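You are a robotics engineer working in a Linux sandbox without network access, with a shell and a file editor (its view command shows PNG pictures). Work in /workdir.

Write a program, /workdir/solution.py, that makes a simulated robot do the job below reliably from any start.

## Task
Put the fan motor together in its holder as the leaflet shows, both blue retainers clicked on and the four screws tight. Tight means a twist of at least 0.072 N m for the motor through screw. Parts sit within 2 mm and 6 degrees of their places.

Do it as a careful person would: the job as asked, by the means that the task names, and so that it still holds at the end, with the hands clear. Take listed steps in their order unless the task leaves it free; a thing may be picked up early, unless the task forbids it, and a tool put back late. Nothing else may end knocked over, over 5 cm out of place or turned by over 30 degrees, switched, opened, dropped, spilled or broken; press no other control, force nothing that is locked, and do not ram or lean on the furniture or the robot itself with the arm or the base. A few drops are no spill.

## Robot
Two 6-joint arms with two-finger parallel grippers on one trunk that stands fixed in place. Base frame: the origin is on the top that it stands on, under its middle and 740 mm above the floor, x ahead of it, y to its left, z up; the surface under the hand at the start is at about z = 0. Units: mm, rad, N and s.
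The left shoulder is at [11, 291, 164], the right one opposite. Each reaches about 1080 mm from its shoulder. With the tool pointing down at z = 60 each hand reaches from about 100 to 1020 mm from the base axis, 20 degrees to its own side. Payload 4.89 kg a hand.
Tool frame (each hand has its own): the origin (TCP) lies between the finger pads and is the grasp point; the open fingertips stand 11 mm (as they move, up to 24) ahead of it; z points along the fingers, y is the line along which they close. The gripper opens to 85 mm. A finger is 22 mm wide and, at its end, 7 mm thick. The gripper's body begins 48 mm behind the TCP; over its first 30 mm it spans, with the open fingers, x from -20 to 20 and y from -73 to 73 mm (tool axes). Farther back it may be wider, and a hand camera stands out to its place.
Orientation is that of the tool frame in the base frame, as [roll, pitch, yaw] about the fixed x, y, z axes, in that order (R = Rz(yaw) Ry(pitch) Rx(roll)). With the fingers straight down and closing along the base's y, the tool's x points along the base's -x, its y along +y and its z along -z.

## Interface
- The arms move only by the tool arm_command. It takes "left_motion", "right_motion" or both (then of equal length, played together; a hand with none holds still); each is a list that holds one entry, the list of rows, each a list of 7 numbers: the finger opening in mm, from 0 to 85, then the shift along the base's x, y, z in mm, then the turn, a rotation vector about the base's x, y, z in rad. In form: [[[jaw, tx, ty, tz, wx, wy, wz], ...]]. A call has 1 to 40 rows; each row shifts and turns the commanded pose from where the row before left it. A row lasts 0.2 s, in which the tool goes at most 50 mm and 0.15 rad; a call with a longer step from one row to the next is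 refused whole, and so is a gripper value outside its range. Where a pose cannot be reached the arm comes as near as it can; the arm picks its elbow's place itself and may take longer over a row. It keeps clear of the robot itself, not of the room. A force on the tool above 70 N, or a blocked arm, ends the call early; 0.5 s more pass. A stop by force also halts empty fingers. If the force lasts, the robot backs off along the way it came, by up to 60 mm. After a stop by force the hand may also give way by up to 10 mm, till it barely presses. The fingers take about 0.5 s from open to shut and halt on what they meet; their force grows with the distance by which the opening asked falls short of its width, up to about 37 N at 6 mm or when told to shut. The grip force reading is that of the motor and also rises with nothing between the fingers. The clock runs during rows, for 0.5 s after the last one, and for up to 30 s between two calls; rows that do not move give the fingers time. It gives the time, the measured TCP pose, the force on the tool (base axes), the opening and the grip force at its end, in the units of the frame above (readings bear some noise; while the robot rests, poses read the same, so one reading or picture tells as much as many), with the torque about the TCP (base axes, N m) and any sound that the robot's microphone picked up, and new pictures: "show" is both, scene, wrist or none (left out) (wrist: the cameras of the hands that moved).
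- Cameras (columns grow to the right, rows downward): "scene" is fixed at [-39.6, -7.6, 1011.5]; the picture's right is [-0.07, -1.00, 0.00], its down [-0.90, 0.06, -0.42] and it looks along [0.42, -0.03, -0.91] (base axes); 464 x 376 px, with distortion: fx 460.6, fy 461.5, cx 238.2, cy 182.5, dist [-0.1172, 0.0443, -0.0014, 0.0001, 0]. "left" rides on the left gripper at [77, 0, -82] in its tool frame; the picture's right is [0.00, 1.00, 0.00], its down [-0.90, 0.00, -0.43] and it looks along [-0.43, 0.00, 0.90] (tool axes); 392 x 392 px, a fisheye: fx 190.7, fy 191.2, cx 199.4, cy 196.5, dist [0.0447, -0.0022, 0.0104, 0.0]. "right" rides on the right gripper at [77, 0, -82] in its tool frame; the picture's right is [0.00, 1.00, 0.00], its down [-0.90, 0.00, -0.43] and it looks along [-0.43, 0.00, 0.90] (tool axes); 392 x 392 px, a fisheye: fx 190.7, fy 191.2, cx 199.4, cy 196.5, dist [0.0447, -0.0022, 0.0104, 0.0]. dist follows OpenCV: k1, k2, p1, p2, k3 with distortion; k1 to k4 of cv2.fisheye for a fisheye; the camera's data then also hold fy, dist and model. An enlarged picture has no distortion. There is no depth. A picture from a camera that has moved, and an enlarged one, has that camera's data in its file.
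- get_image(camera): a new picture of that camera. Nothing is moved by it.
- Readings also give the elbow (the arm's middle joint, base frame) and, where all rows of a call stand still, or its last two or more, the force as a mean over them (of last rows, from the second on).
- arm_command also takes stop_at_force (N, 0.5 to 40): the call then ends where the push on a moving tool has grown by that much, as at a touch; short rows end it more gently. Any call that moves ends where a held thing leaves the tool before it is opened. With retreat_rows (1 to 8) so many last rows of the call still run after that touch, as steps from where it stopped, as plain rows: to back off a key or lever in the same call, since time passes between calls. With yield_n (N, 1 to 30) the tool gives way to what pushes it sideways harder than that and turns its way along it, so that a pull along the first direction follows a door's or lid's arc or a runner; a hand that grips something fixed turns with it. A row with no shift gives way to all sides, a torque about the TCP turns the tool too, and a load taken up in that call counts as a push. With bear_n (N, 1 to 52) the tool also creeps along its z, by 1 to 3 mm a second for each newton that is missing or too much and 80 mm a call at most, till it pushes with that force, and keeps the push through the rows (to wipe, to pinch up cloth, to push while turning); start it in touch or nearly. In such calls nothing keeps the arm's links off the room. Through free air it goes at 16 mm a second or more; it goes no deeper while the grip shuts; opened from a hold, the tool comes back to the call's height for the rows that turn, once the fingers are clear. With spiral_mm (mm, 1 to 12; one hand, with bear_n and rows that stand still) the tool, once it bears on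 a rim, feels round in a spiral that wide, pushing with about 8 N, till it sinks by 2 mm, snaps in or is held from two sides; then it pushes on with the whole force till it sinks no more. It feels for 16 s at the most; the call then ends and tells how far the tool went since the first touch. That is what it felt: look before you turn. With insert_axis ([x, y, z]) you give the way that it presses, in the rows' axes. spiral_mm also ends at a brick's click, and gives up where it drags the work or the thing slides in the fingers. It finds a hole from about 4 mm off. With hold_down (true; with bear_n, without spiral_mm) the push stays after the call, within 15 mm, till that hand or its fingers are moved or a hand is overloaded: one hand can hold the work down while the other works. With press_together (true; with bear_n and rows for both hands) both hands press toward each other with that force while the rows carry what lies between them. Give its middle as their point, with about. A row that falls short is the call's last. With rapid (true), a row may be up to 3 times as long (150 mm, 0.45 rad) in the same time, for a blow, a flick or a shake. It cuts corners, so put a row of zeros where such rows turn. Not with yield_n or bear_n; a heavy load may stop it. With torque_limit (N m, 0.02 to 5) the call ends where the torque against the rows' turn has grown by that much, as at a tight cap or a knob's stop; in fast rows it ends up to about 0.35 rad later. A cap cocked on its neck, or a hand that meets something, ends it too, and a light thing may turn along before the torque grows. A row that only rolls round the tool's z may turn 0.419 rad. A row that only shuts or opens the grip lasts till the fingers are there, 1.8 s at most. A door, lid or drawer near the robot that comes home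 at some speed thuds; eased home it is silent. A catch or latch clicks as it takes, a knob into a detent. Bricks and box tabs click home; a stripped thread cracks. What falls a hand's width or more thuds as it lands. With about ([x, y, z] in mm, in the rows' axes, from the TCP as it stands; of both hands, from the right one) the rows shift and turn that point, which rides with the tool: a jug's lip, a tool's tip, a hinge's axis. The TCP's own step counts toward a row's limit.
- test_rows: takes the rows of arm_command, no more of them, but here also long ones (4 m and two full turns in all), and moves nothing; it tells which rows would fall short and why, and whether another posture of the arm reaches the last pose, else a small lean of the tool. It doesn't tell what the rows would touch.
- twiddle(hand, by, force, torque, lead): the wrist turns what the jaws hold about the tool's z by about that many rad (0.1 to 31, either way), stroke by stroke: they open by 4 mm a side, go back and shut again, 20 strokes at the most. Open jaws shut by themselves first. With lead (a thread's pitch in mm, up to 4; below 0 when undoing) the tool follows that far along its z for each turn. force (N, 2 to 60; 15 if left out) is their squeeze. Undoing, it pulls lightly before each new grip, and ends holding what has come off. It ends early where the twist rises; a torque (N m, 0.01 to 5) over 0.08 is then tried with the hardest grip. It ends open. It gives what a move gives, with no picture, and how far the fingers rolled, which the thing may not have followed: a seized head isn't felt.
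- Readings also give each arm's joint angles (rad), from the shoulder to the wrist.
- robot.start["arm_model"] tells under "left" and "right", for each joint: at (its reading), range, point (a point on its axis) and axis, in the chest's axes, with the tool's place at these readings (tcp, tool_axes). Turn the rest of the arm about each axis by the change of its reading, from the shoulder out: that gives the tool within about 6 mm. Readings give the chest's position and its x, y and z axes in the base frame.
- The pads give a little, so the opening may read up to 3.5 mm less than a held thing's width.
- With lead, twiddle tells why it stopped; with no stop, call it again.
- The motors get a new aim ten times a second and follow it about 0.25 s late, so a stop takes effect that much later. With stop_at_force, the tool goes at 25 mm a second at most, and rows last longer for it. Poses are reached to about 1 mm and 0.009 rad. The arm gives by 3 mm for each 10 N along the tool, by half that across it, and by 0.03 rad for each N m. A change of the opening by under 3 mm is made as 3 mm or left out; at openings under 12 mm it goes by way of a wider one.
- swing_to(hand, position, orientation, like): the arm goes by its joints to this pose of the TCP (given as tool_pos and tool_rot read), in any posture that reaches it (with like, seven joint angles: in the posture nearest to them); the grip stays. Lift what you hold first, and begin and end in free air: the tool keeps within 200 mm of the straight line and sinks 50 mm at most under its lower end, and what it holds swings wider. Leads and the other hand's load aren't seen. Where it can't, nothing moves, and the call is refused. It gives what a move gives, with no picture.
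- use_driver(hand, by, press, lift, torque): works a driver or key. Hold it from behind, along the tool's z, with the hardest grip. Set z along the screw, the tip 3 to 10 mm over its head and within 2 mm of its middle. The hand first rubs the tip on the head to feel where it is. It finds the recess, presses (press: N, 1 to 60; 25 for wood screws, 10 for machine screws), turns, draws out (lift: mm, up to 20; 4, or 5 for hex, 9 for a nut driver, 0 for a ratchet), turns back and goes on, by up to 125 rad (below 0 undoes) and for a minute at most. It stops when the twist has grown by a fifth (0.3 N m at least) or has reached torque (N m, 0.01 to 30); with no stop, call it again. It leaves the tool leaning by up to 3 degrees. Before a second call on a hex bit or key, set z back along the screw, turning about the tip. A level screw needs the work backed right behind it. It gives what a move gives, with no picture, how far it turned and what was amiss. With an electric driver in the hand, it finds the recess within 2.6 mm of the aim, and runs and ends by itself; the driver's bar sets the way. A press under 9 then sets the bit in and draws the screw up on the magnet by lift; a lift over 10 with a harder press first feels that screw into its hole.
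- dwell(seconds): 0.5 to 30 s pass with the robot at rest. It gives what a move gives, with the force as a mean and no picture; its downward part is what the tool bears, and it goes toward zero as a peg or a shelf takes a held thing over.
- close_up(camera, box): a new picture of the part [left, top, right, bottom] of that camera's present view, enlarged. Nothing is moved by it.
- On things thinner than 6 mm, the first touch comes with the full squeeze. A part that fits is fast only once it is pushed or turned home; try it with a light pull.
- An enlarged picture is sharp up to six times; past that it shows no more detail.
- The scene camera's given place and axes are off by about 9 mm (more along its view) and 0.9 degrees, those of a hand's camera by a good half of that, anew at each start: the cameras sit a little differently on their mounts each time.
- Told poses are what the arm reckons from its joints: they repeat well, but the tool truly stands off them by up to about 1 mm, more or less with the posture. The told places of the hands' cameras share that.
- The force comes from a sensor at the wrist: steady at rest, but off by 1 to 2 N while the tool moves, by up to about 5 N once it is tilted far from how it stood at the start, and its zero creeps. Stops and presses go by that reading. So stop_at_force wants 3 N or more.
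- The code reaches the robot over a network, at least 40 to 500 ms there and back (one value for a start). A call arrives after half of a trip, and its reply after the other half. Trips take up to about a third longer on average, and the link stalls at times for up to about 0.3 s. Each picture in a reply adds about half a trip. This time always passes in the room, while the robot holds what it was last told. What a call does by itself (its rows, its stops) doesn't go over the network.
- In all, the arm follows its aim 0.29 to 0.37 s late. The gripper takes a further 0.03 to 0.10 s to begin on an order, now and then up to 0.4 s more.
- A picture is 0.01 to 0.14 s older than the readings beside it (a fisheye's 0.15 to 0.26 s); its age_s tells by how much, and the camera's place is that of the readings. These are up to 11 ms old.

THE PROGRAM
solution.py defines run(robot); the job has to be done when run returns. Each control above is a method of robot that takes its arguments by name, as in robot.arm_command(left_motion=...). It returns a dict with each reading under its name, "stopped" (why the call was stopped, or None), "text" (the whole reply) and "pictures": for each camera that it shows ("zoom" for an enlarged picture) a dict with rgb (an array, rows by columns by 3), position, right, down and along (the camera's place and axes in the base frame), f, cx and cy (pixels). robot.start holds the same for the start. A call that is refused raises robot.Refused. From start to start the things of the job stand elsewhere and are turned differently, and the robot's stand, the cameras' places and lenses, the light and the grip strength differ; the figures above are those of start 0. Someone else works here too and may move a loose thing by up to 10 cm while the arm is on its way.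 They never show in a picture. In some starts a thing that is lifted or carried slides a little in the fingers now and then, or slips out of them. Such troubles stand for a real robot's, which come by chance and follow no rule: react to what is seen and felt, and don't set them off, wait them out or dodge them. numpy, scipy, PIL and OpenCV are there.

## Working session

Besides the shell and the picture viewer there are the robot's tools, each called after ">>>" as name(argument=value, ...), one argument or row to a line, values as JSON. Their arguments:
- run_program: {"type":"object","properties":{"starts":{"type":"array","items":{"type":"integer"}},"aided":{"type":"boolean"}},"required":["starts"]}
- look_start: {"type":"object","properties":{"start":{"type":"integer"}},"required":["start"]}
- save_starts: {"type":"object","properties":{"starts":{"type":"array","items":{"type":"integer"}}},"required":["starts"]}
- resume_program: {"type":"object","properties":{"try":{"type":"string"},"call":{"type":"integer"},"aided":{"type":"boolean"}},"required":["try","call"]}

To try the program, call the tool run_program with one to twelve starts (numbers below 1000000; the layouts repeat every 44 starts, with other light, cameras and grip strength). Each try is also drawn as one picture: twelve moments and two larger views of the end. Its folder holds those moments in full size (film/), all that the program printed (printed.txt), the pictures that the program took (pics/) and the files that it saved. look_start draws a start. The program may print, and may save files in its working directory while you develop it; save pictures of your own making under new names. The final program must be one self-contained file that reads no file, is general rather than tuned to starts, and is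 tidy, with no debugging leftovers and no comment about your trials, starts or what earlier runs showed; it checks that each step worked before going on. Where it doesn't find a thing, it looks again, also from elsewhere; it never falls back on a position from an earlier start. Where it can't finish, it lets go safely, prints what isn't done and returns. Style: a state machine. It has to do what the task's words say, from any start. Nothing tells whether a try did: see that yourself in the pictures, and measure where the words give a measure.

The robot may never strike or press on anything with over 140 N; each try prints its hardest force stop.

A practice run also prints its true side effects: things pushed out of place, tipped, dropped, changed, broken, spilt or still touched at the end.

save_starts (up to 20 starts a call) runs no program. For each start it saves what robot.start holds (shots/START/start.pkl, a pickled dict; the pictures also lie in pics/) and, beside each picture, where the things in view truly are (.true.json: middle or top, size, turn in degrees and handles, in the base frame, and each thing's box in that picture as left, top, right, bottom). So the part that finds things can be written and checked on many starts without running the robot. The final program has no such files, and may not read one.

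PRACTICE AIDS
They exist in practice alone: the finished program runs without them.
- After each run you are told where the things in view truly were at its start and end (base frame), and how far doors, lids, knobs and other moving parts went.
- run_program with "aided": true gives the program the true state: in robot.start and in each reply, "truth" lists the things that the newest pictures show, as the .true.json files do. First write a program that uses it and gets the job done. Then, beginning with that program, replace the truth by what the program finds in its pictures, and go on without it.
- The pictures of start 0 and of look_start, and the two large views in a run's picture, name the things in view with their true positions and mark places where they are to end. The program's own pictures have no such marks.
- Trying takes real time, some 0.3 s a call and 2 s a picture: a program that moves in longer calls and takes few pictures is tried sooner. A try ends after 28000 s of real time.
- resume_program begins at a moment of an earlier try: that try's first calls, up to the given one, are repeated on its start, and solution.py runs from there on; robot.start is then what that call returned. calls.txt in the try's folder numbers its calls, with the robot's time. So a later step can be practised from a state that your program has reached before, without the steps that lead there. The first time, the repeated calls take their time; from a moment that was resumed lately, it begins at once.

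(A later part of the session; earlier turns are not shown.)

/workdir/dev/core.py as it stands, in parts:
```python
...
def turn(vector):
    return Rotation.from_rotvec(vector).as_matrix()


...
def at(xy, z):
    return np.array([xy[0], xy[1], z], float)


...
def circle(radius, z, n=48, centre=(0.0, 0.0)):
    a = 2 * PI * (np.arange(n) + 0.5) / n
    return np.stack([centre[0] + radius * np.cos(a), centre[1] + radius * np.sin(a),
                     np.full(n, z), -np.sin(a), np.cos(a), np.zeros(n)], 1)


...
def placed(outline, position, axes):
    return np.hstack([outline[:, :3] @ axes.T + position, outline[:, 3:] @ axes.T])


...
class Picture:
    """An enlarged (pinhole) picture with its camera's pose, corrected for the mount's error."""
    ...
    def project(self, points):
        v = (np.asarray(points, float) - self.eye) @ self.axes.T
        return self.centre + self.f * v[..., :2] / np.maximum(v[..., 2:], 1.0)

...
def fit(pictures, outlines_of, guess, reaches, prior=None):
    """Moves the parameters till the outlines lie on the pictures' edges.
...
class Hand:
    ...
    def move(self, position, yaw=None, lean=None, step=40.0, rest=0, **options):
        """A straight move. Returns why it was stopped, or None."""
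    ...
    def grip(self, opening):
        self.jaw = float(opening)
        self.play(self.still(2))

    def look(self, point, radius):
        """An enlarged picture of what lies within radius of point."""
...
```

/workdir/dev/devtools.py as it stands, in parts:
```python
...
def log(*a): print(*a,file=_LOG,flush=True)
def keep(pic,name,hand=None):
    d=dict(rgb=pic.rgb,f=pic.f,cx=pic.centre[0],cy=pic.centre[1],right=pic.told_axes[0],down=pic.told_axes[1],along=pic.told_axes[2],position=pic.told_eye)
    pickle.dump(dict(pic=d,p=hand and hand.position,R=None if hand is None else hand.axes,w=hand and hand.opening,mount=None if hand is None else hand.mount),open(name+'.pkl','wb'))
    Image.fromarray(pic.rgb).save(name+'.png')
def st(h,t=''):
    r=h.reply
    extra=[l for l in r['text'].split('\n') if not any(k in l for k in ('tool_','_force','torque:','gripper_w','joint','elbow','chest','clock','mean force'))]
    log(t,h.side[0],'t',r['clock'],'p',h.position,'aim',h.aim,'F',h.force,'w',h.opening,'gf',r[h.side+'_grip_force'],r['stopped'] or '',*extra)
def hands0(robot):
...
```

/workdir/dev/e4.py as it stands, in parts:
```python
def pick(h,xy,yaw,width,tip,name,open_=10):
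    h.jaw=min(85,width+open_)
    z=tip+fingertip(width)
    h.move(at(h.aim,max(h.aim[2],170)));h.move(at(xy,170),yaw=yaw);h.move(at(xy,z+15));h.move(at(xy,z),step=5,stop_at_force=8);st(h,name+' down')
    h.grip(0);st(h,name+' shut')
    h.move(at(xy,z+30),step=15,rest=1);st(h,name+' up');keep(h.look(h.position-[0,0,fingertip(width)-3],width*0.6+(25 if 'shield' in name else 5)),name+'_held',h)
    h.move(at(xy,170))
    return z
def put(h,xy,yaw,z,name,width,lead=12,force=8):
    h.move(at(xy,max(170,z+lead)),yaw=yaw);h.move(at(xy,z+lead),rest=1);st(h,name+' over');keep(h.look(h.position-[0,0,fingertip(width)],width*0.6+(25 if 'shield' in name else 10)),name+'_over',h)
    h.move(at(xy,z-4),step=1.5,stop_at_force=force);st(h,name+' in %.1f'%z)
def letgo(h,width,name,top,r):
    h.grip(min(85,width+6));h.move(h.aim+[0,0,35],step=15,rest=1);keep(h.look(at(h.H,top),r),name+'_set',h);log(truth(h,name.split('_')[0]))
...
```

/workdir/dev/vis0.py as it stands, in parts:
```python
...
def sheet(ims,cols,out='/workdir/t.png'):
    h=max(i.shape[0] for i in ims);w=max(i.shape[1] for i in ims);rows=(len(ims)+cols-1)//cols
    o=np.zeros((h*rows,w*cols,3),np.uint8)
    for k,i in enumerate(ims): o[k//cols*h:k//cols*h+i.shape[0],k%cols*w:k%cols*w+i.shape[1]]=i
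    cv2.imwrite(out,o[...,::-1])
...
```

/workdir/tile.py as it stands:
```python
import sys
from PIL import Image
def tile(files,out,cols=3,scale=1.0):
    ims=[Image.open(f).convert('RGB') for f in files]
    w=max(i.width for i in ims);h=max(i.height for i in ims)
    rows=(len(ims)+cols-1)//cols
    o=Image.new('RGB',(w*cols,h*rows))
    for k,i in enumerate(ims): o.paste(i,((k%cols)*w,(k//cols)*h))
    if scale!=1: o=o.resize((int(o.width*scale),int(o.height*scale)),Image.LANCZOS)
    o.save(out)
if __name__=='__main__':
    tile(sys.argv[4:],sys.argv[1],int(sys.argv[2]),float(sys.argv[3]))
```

```bash
cd /workdir; d=$(ls -d runs/* | tail -1); echo $d; sed -E 's/stopped in row [0-9]+ \((right|left) hand\): the force on the tool changed by as much as was asked; the commanded pose now lies on the row.s line, as far along as the tool got/TOUCH/g' $d/log.txt | cut -c1-300; rm t.png; python3 tile.py t.png 6 0.8 $d/{rear_shield,bush,felt,retainer,washer,stator}_{held,over,set}.png
```

```text
runs/008_start0
rear_shield down r t 13.6 p [160.5  -5.6  29.5] aim [160.3   -6.    29.71] F [0.2 0.1 0.2] w 37.5 gf 0.0 
rear_shield shut r t 15.3 p [160.3  -5.8  29.6] aim [160.3   -6.    29.71] F [-0.2 -0.7  1.8] w 28.8 gf 36.4 
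rear_shield up r t 17.1 p [160.5  -6.   59.6] aim [160.3   -6.    59.71] F [ 0.3 -0.1 -0.9] w 28.8 gf 37.0 
rear_shield over r t 24.1 p [320.4 -25.2  71.4] aim [320.26 -25.18  71.71] F [ 0.4  0.3 -0.6] w 28.8 gf 37.0 
rear_shield in 59.7 r t 28.5 p [320.5 -25.   59.3] aim [320.5 -25.   59.3] F [ 0.5 -0.2  0.6] w 28.8 gf 36.8 TOUCH TOUCH
[([320.0, -25.0, 47.0], 90.0, 0, [30.0, 64.0])]
bush down r t 40.7 p [ 165.5 -141.9   31.1] aim [ 165.35 -142.15   30.48] F [ 0.3 -0.2  0.1] w 23.9 gf 0.1 
bush shut r t 42.5 p [ 165.4 -142.    31. ] aim [ 165.35 -142.15   30.48] F [0.2 0.  0. ] w 14.0 gf 36.6 
bush up r t 44.3 p [ 165.2 -142.1   60.9] aim [ 165.35 -142.15   60.48] F [ 0.3 -0.3 -0.3] w 14.0 gf 36.6 
bush over r t 51.1 p [320.5 -24.6  83. ] aim [320.26 -25.18  82.48] F [0.3 0.4 0.4] w 14.0 gf 37.5 
bush in 70.5 r t 55.3 p [320.6 -24.6  71.1] aim [320.6 -24.6  71.1] F [0.3 0.  0.8] w 14.0 gf 36.7 TOUCH TOUCH
[([320.0, -25.0, 46.0], -127.0, 0, [40.0, 52.0]), ([448.0, -21.0, 6.0], 33.0, 0, [0.0, 12.0])]
felt down r t 69.0 p [229.2 -63.5  30.3] aim [229.85 -63.65  30.13] F [0.1 0.1 0.2] w 34.0 gf 0.0 
felt shut r t 70.9 p [229.1 -63.5  30.8] aim [229.85 -63.65  30.13] F [0.  0.  1.5] w 20.5 gf 36.9 
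felt up r t 72.7 p [229.5 -64.2  60.2] aim [229.85 -63.65  60.13] F [ 0.3  0.  -0.1] w 20.5 gf 36.3 
felt over r t 81.1 p [320.5 -24.9  86.3] aim [320.26 -25.18  86.13] F [0.  0.1 0.2] w 20.5 gf 36.7 
felt in 70.1 r t 84.2 p [320.1 -24.8  82.4] aim [320.1 -24.8  82.4] F [0.3 0.1 1. ] w 20.5 gf 36.8 TOUCH TOUCH
[([320.0, -27.0, 53.0], 160.0, 31, [41.0, 65.0]), ([267.0, 92.0, 5.0], 158.0, 0, [0.0, 10.0])]
retainer down r t 98.0 p [ 383.  -116.1   26.6] aim [ 382.8  -115.35   26.71] F [0.5 0.  0.5] w 40.0 gf 0.1 
retainer shut r t 99.7 p [ 382.9 -116.2   26.4] aim [ 382.8  -115.35   26.71] F [ 0.1 -0.1  0.8] w 0.0 gf 28.9 
retainer up r t 101.5 p [ 382.6 -116.1   56.9] aim [ 382.8  -115.35   56.71] F [0.2 0.1 0.2] w 0.0 gf 29.2 
retainer over r t 110.1 p [321.  -25.4  86. ] aim [320.26 -25.18  83.71] F [0.6 0.8 7. ] w 0.0 gf 28.9 
retainer in 71.7 r t 112.9 p [321.2 -25.4  85.9] aim [321.2 -25.4  85.9] F [ 0.5 -0.1  2.1] w 0.0 gf 29.8 TOUCH TOUCH
press r t 116.5 p [320.1 -25.6  84.5] aim [320.1 -25.6  84.5] F [-4.4 -4.6 29.8] w 0.0 gf 29.5 
[([156.0, -300.0, 5.0], 89.0, 0, [0.0, 11.0]), ([288.0, -129.0, 5.0], -119.0, 0, [0.0, 11.0])]
press2 r t 130.3 p [320.4 -24.1  75.6] aim [320.4 -24.1  75.6] F [-4.7 -0.6 23.4] w 0.0 gf 29.7 
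[([156.0, -300.0, 5.0], 89.0, 0, [0.0, 11.0]), ([288.0, -129.0, 5.0], -119.0, 0, [0.0, 11.0])]
washer down r t 143.7 p [ 183.7 -193.7   25.9] aim [ 183.35 -193.35   25.45] F [0.2 0.1 0.3] w 26.0 gf 0.0 
washer shut r t 145.0 p [ 184.1 -193.3   27.9] aim [ 183.35 -193.35   25.45] F [-6.4 -3.3 28.4] w 0.0 gf 26.8 stopped in row 1 (right hand): the force on the tool passed its limit at 73 N (the readings are from after the stop); the commanded pose is now the measured one stops so far: 1, the hardest 
washer up r t 146.6 p [ 183.5 -193.7   56. ] aim [ 183.5 -193.7   56. ] F [-0.2  0.4  0. ] w 0.0 gf 29.7 stopped in row 3 (right hand): the held thing left the tool; the commanded pose is now the measured one stops so far: 1, the hardest at 73 N stopped in row 3 (right hand): the held thing left the
washer over r t 153.5 p [319.9 -25.9  92. ] aim [320.26 -25.18  91.95] F [0.1 0.2 0.3] w 0.0 gf 29.8  stops so far: 1, the hardest at 73 N
washer in 79.9 r t 157.8 p [320.  -25.7  75.8] aim [320.26 -25.18  75.95] F [-0.2 -0.2  0.8] w 0.0 gf 29.9  stops so far: 1, the hardest at 73 N
[([180.0, -189.0, 2.0], -97.0, 0, [0.0, 4.0]), ([315.0, -348.0, 2.0], -104.0, 0, [0.0, 4.0])]
stator down l t 173.2 p [261.4 198.9  34.9] aim [261.3  200.1   35.54] F [-0.6  0.5 -0.4] w 74.3 gf 0.0  stops so far: 1, the hardest at 73 N
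stator shut l t 175.6 p [261.  199.1  35. ] aim [261.3  200.1   35.54] F [-0.8  0.8  0.6] w 62.1 gf 36.7  stops so far: 1, the hardest at 73 N
stator up l t 177.6 p [261.3 199.4  64.7] aim [261.3  200.1   65.54] F [-1.   0.5 -4.9] w 62.1 gf 36.9  stops so far: 1, the hardest at 73 N
stator over l t 184.6 p [319.9 -26.6  95.3] aim [319.7  -25.21  96.54] F [-0.6  0.  -5.1] w 62.1 gf 36.6  stops so far: 1, the hardest at 73 N
stator in 84.5 l t 188.8 p [319.8 -26.2  84. ] aim [319.8 -26.2  84. ] F [ 0.3  0.1 -2.6] w 62.1 gf 36.4 TOUCH stops so far: 1, the hardest at 73 N TOUCH
[([320.0, -26.0, 70.0], 180.0, 0, [49.0, 91.0])]
```

View /workdir/t.png

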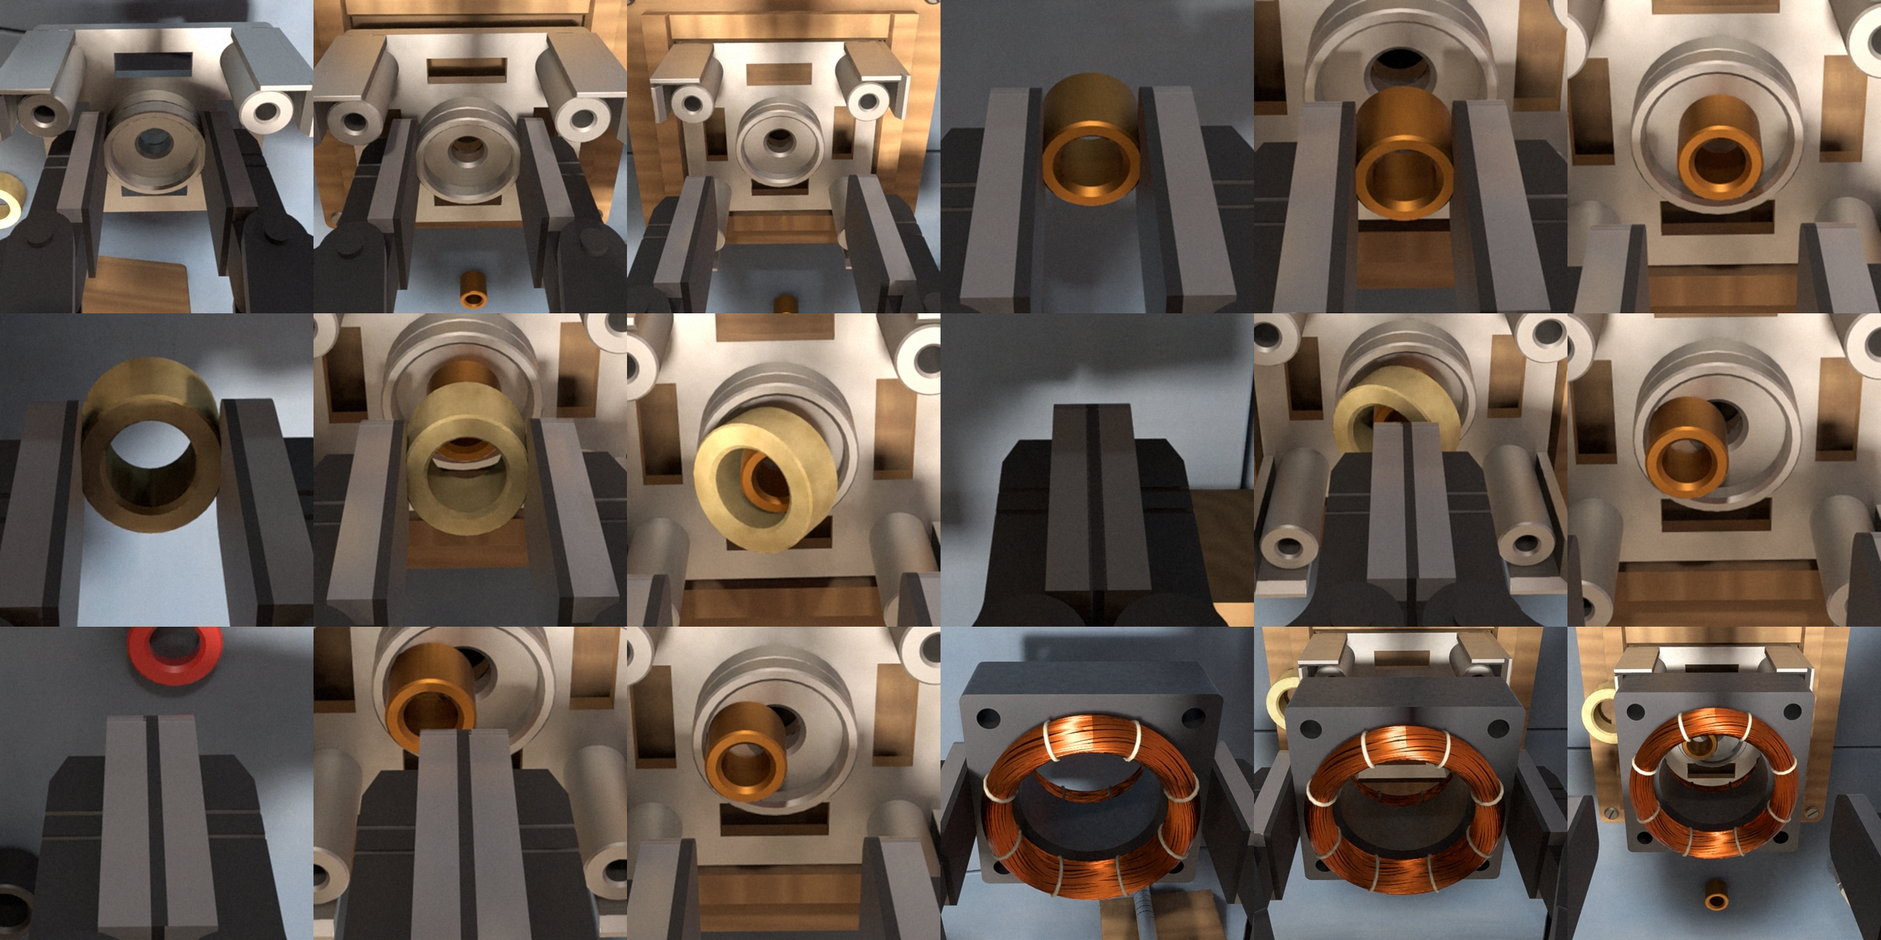

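```bash
cd /workdir/dev; cat > off.py <<'EOF'
from core import *
import pickle,glob
np.set_printoptions(precision=2,suppress=True,linewidth=200)
def load(d,name,mount=None):
    q=pickle.load(open(f'{d}/{name}.pkl','rb'));p=Picture(q['pic'],q['mount'] if mount is None else mount);p.q=q;return p
def draw(v,E=None,k=2):
    im=cv2.resize(v.rgb,None,fx=k,fy=k,interpolation=cv2.INTER_CUBIC)
    if E is not None:
        for u in v.project(E[:,:3]):
            cv2.circle(im,(int(round((u[0]+.5)*k-.5)),int(round((u[1]+.5)*k-.5))),1,(0,255,0),-1)
    return im
from vis0 import sheet
EOF
python3 - <<'EOF'
from off import *
d='../runs/008_start0'
ims=[]
for n,E,tip in (('felt_held',np.vstack([circle(12,9.5),circle(7.5,9.2),circle(8.2,10)]),6),('felt_over',np.vstack([circle(12,9.5),circle(7.5,9.2),circle(8.2,10)]),6),('bush_held',np.vstack([circle(7,11.4),circle(4.25,11.2),circle(5.1,12)]),6),('bush_over',np.vstack([circle(7,11.4),circle(4.25,11.2),circle(5.1,12)]),6)):
    v=load(d,n);p=v.q['p'];R=v.q['R']@np.diag([-1,1,-1])
    m=lambda x:[placed(E,p+R@x[:3],R@turn([x[3],x[4],0]))]
    x,q=fit([v],m,[0,0,-24.3-tip,0,0],[8,5,3,2,2],prior=lambda x:x[3:]*10);print(n,x[:3],np.degrees(x[3:]),q)
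    ims.append(draw(v,m(x)[0]))
sheet(ims[:2],2)
EOF
```

```text
felt_held [  6.54  -0.34 -37.8 ] [-3.26 -3.68] 0.3125
felt_over [ -0.23  -1.04 -30.64] [-5.43  0.17] 0.2777777777777778
bush_held [  0.06   0.06 -30.78] [ 0.05 -0.59] 0.6458333333333334
bush_over [ -0.37  -0.36 -30.45] [-0.27 -0.41] 0.5763888888888888
```

View /workdir/t.png

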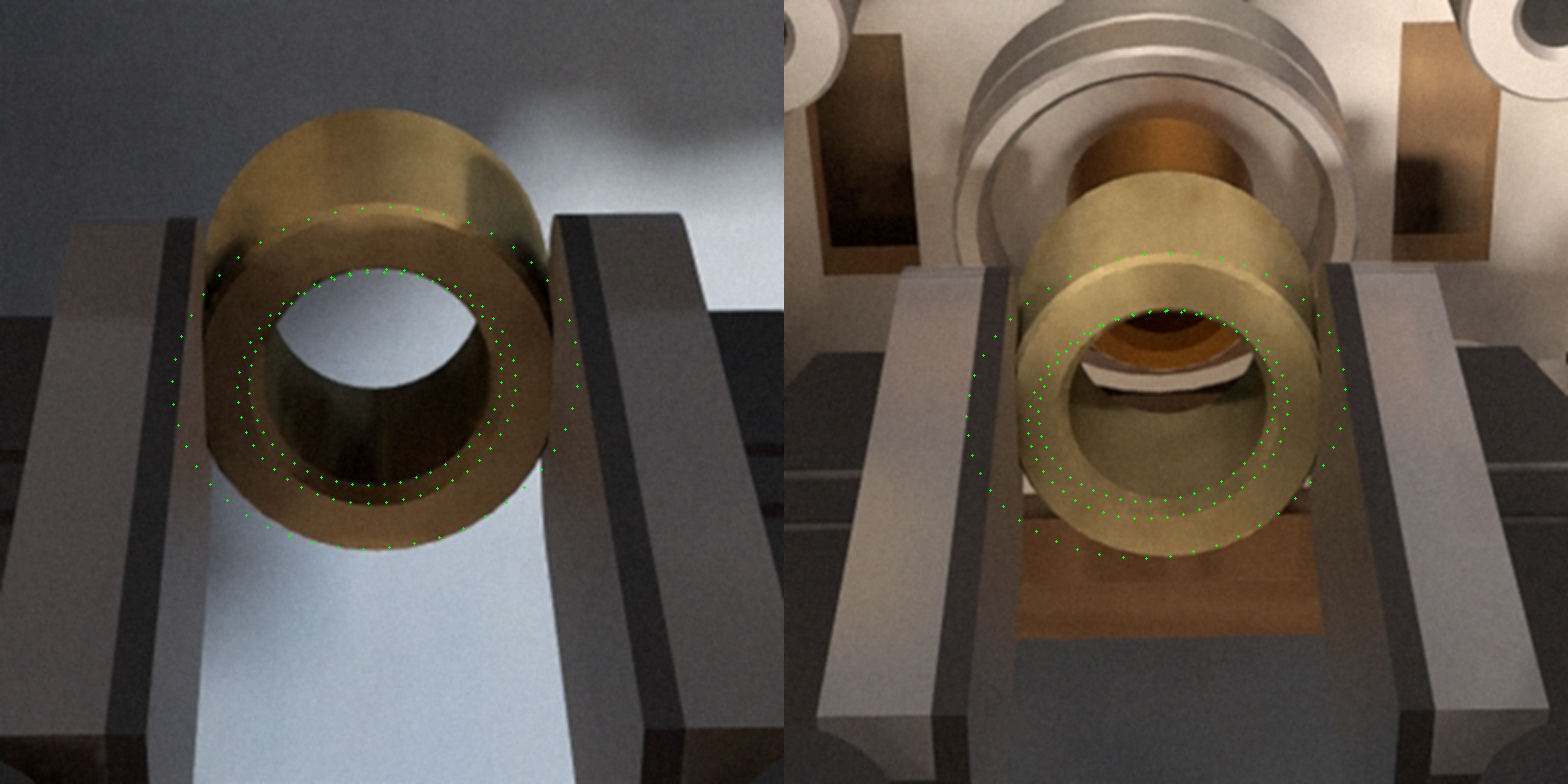

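```bash
cd /workdir/dev; grep -n "" ../runs/008_start0/calls.txt | sed -n 26,36p; python3 - <<'EOF'
s=open('devtools.py').read()
s=s.replace("log(t,h.side[0],'t'","extra=[e for e in extra if not e.startswith(('stop','hardest'))]\n    why=(r['stopped'] or '').replace('the force on the tool changed by as much as was asked','TOUCH').split('; the commanded')[0].split('): ',1)[-1]\n    log(t,h.side[0],'t'").replace("r['stopped'] or '',*extra","why,*extra")
open('devtools.py','w').write(s)
s=open('e4.py').read()
s=s[:s.index('def run')].replace("open_=10):","open_=10,shut=0):").replace("h.grip(0);","h.grip(shut);")
open('e4lib.py','w').write(s)
EOF
cat > e5.py <<'EOF'
def find(h,xy,z,E,name):
    pic=h.look(at(xy,z),22)
    x,q=fit([pic],lambda x:[placed(E,at(x,0),np.eye(3))],xy,[20,12,8,5,3,2]);log(name,'found',x,q);return x
WASH=np.vstack([circle(8,3.5),circle(4.25,3.2)])
def run(robot):
    L,R=hands0(robot)
    z=pick(R,[229.85,-63.65],1.57,24,6,'felt',shut=23);put(R,R.H,0,z+40,'felt',24,lead=16);letgo(R,24,'felt',50,20)
    R.move(at(R.aim,170))
    xy=np.array([183.35,-193.35]);R.move(at(xy,170))
    for tip,shut in ((0.3,14.8),(0.3,13),(1.0,14.8),(1.5,14.8),(0.3,10)):
        R.jaw=22;R.move(at(xy,50),rest=1);xy=find(R,xy,4,WASH,'w')
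        R.move(at(xy,28));R.move(at(xy,21),step=0.7,stop_at_force=3);st(R,'touch')
        R.move(at(xy,R.aim[2]+tip+0.2),rest=1);st(R,'raised')
        R.grip(shut);st(R,'shut %.1f %.1f'%(tip,shut));z=R.aim[2]
        R.move(R.aim+[0,0,20],rest=1);st(R,'up');keep(R.look(R.position-[0,0,22],15),'w%d_%d'%(tip*10,shut),R)
        R.move(at(xy,z+0.5),step=8);R.grip(22)
EOF
cat core.py devtools.py e4lib.py e5.py > ../solution.py
```

```text
26:26 49.1 s arm_command
27:27 51.1 s arm_command
28:28 51.6 s close_up
29:29 55.3 s arm_command
30:30 57.0 s arm_command
31:31 59.0 s arm_command
32:32 59.5 s close_up
33:33 61.4 s arm_command
34:34 65.3 s arm_command
35:35 67.2 s arm_command
36:36 69.0 s arm_command
```

>>> resume_program(
  try="008_start0",
  call=33,
  aided=true,
)

```text
start 0: the program ran to its end; ended at 178 s after 70 calls; force stops 0; side effects: none; picture: runs/009_start0/film.png
truly, at the start (base frame, mm): rear end shield middle [160.0, -6.0, 17.0], turned 100.0 degrees; wound stator middle [261.0, 200.0, 21.0], turned 173.0 degrees; front end shield middle [437.0, 94.0, 18.0], turned 31.0 degrees; motor rotor middle [377.0, 213.0, 78.0], turned 143.0 degrees; black spacer sleeve middle [234.0, -220.0, 5.0], turned 45.0 degrees; oil felt ring middle [229.0, -64.0, 5.0], turned -110.0 degrees; bronze bush middle [165.0, -142.0, 6.0], turned -128.0 degrees; red thrust washer middle [183.0, -193.0, 2.0], turned -98.0 degrees; oil felt ring middle [267.0, 92.0, 5.0], turned 158.0 degrees; bronze bush middle [448.0, -21.0, 6.0], turned 33.0 degrees; red thrust washer middle [315.0, -348.0, 2.0], turned -104.0 degrees; blue bearing retainer middle [156.0, -300.0, 5.0], turned 89.0 degrees; blue bearing retainer middle [382.0, -115.0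, 5.0], turned -115.0 degrees; motor through screw middle [410.0, -190.0, 30.0], turned -90.0 degrees; motor through screw middle [410.0, -220.0, 30.0], turned -90.0 degrees; motor through screw middle [410.0, -250.0, 30.0], turned -90.0 degrees
truly, at the end (base frame, mm): rear end shield middle [321.0, -25.0, 47.0], turned 90.0 degrees; wound stator middle [261.0, 200.0, 21.0], turned 173.0 degrees; front end shield middle [437.0, 94.0, 18.0], turned 31.0 degrees; motor rotor middle [377.0, 213.0, 78.0], turned 143.0 degrees; black spacer sleeve middle [234.0, -220.0, 5.0], turned 45.0 degrees; oil felt ring middle [321.0, -24.0, 45.0], turned 158.0 degrees; bronze bush middle [321.0, -24.0, 46.0], turned -128.0 degrees; red thrust washer middle [182.0, -192.0, 2.0], turned -88.0 degrees; oil felt ring middle [267.0, 92.0, 5.0], turned 158.0 degrees; bronze bush middle [448.0, -21.0, 6.0], turned 33.0 degrees; red thrust washer middle [315.0, -348.0, 2.0], turned -104.0 degrees; blue bearing retainer middle [156.0, -300.0, 5.0], turned 89.0 degrees; blue bearing retainer middle [382.0, -115.0, 5.0], turned -115.0 degrees; motor through screw middle [410.0, -190.0, 30.0], turned -90.0 degrees; motor through screw middle [410.0, -220.0, 30.0], turned -90.0 degrees; motor through screw middle [410.0, -250.0, 30.0], turned -90.0 degrees
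```

```bash
cd /workdir; d=$(ls -d runs/* | tail -1); echo $d; cat $d/log.txt | cut -c1-200; rm t.png; python3 tile.py t.png 4 0.8 $d/felt_{held,over,set}.png $d/w*.png
```

```text
runs/009_start0
felt down r t 72.9 p [230.6 -63.9  30.2] aim [229.85 -63.65  30.13] F [ 0.  -0.2  0.2] w 34.0 gf 0.1 
felt shut r t 74.7 p [230.6 -63.9  30.4] aim [229.85 -63.65  30.13] F [ 0.  -0.2  0.6] w 23.2 gf 1.3 
felt up r t 76.4 p [230.7 -63.8  60.5] aim [229.85 -63.65  60.13] F [ 0.2  0.1 -0.2] w 23.2 gf 1.8 
felt over r t 84.8 p [321.8 -25.1  86. ] aim [320.26 -25.18  86.13] F [-0.1  0.1  0.4] w 23.2 gf 1.0 
felt in 70.1 r t 89.7 p [321.7 -24.1  69.1] aim [321.7 -24.1  69.1] F [0.  0.2 1. ] w 23.2 gf 1.6 TOUCH
[([321.0, -24.0, 45.0], 158.0, 0, [40.0, 50.0]), ([267.0, 92.0, 5.0], 158.0, 0, [0.0, 10.0])]
w found [ 183.74 -193.23] 0.84375
touch r t 105.3 p [ 183.6 -194.    24.2] aim [ 183.6 -194.    24.2] F [0.2 0.3 0.7] w 22.3 gf 0.1 TOUCH
raised r t 106.8 p [ 183.5 -192.7   24.2] aim [ 183.74 -193.23   24.7 ] F [0.  0.  0.1] w 22.3 gf 0.0 
shut 0.3 14.8 r t 108.6 p [ 183.3 -192.7   24.8] aim [ 183.74 -193.23   24.7 ] F [0. 0. 0.] w 15.6 gf 1.5 
up r t 110.1 p [ 183.5 -193.8   44.8] aim [ 183.74 -193.23   44.7 ] F [ 0.3  0.  -0.1] w 15.6 gf 1.4 
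w found [ 183.8  -192.94] 0.8333333333333334
touch r t 121.1 p [ 183.5 -192.9   24.2] aim [ 183.5 -192.9   24.2] F [0.5 0.  0.6] w 21.6 gf 0.0 TOUCH
raised r t 122.7 p [ 183.5 -192.9   24.2] aim [ 183.8  -192.94   24.7 ] F [ 0.3 -0.1  0.6] w 21.6 gf 0.0 
shut 0.3 13.0 r t 124.7 p [ 184.4 -193.1   24.4] aim [ 183.8  -192.94   24.7 ] F [0.3 0.3 0.3] w 15.6 gf 17.5 
up r t 126.4 p [ 183.7 -193.    44.8] aim [ 183.8  -192.94   44.7 ] F [0.2 0.3 0. ] w 15.6 gf 17.2 
w found [ 184.02 -192.89] 0.8541666666666666
touch r t 137.3 p [ 184.  -192.5   24.1] aim [ 184.  -192.5   24.1] F [-0.1  0.5  0.6] w 21.6 gf 0.0 TOUCH
raised r t 138.8 p [ 184.1 -192.7   25.3] aim [ 184.02 -192.89   25.3 ] F [0.  0.3 0.3] w 21.6 gf 0.1 
shut 1.0 14.8 r t 140.3 p [ 184.2 -192.7   25.4] aim [ 184.02 -192.89   25.3 ] F [0.2 0.2 0.5] w 15.6 gf 2.7 
up r t 142.0 p [ 183.8 -193.    45.7] aim [ 184.02 -192.89   45.3 ] F [ 0.   0.1 -0.3] w 15.6 gf 2.2 
w found [ 183.93 -192.38] 0.8229166666666666
touch r t 152.7 p [ 184.3 -192.8   24.2] aim [ 184.3 -192.8   24.2] F [0.3 0.1 0.7] w 22.3 gf 0.1 TOUCH
raised r t 154.3 p [ 183.4 -191.9   25.8] aim [ 183.93 -192.38   25.9 ] F [0.1 0.2 0.3] w 22.3 gf 0.0 
shut 1.5 14.8 r t 156.0 p [ 183.5 -191.9   26. ] aim [ 183.93 -192.38   25.9 ] F [0.  0.4 0.8] w 15.6 gf 2.5 
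up r t 157.6 p [ 183.6 -192.6   45.9] aim [ 183.93 -192.38   45.9 ] F [0.1 0.2 0. ] w 14.5 gf 0.0 
w found [ 182.57 -192.18] 0.8125
touch r t 168.7 p [ 182.4 -192.2   24.1] aim [ 182.4 -192.2   24.1] F [0.1 0.2 0.6] w 22.3 gf 0.1 TOUCH
raised r t 170.3 p [ 182.4 -192.2   24.1] aim [ 182.57 -192.18   24.6 ] F [0.1 0.5 0.3] w 22.3 gf 0.0 
shut 0.3 10.0 r t 172.1 p [ 182.3 -192.2   24.4] aim [ 182.57 -192.18   24.6 ] F [0.1 0.3 0. ] w 15.2 gf 27.1 
up r t 173.6 p [ 182.2 -192.4   44.9] aim [ 182.57 -192.18   44.6 ] F [ 0.3  0.  -0.2] w 15.2 gf 22.4 
```

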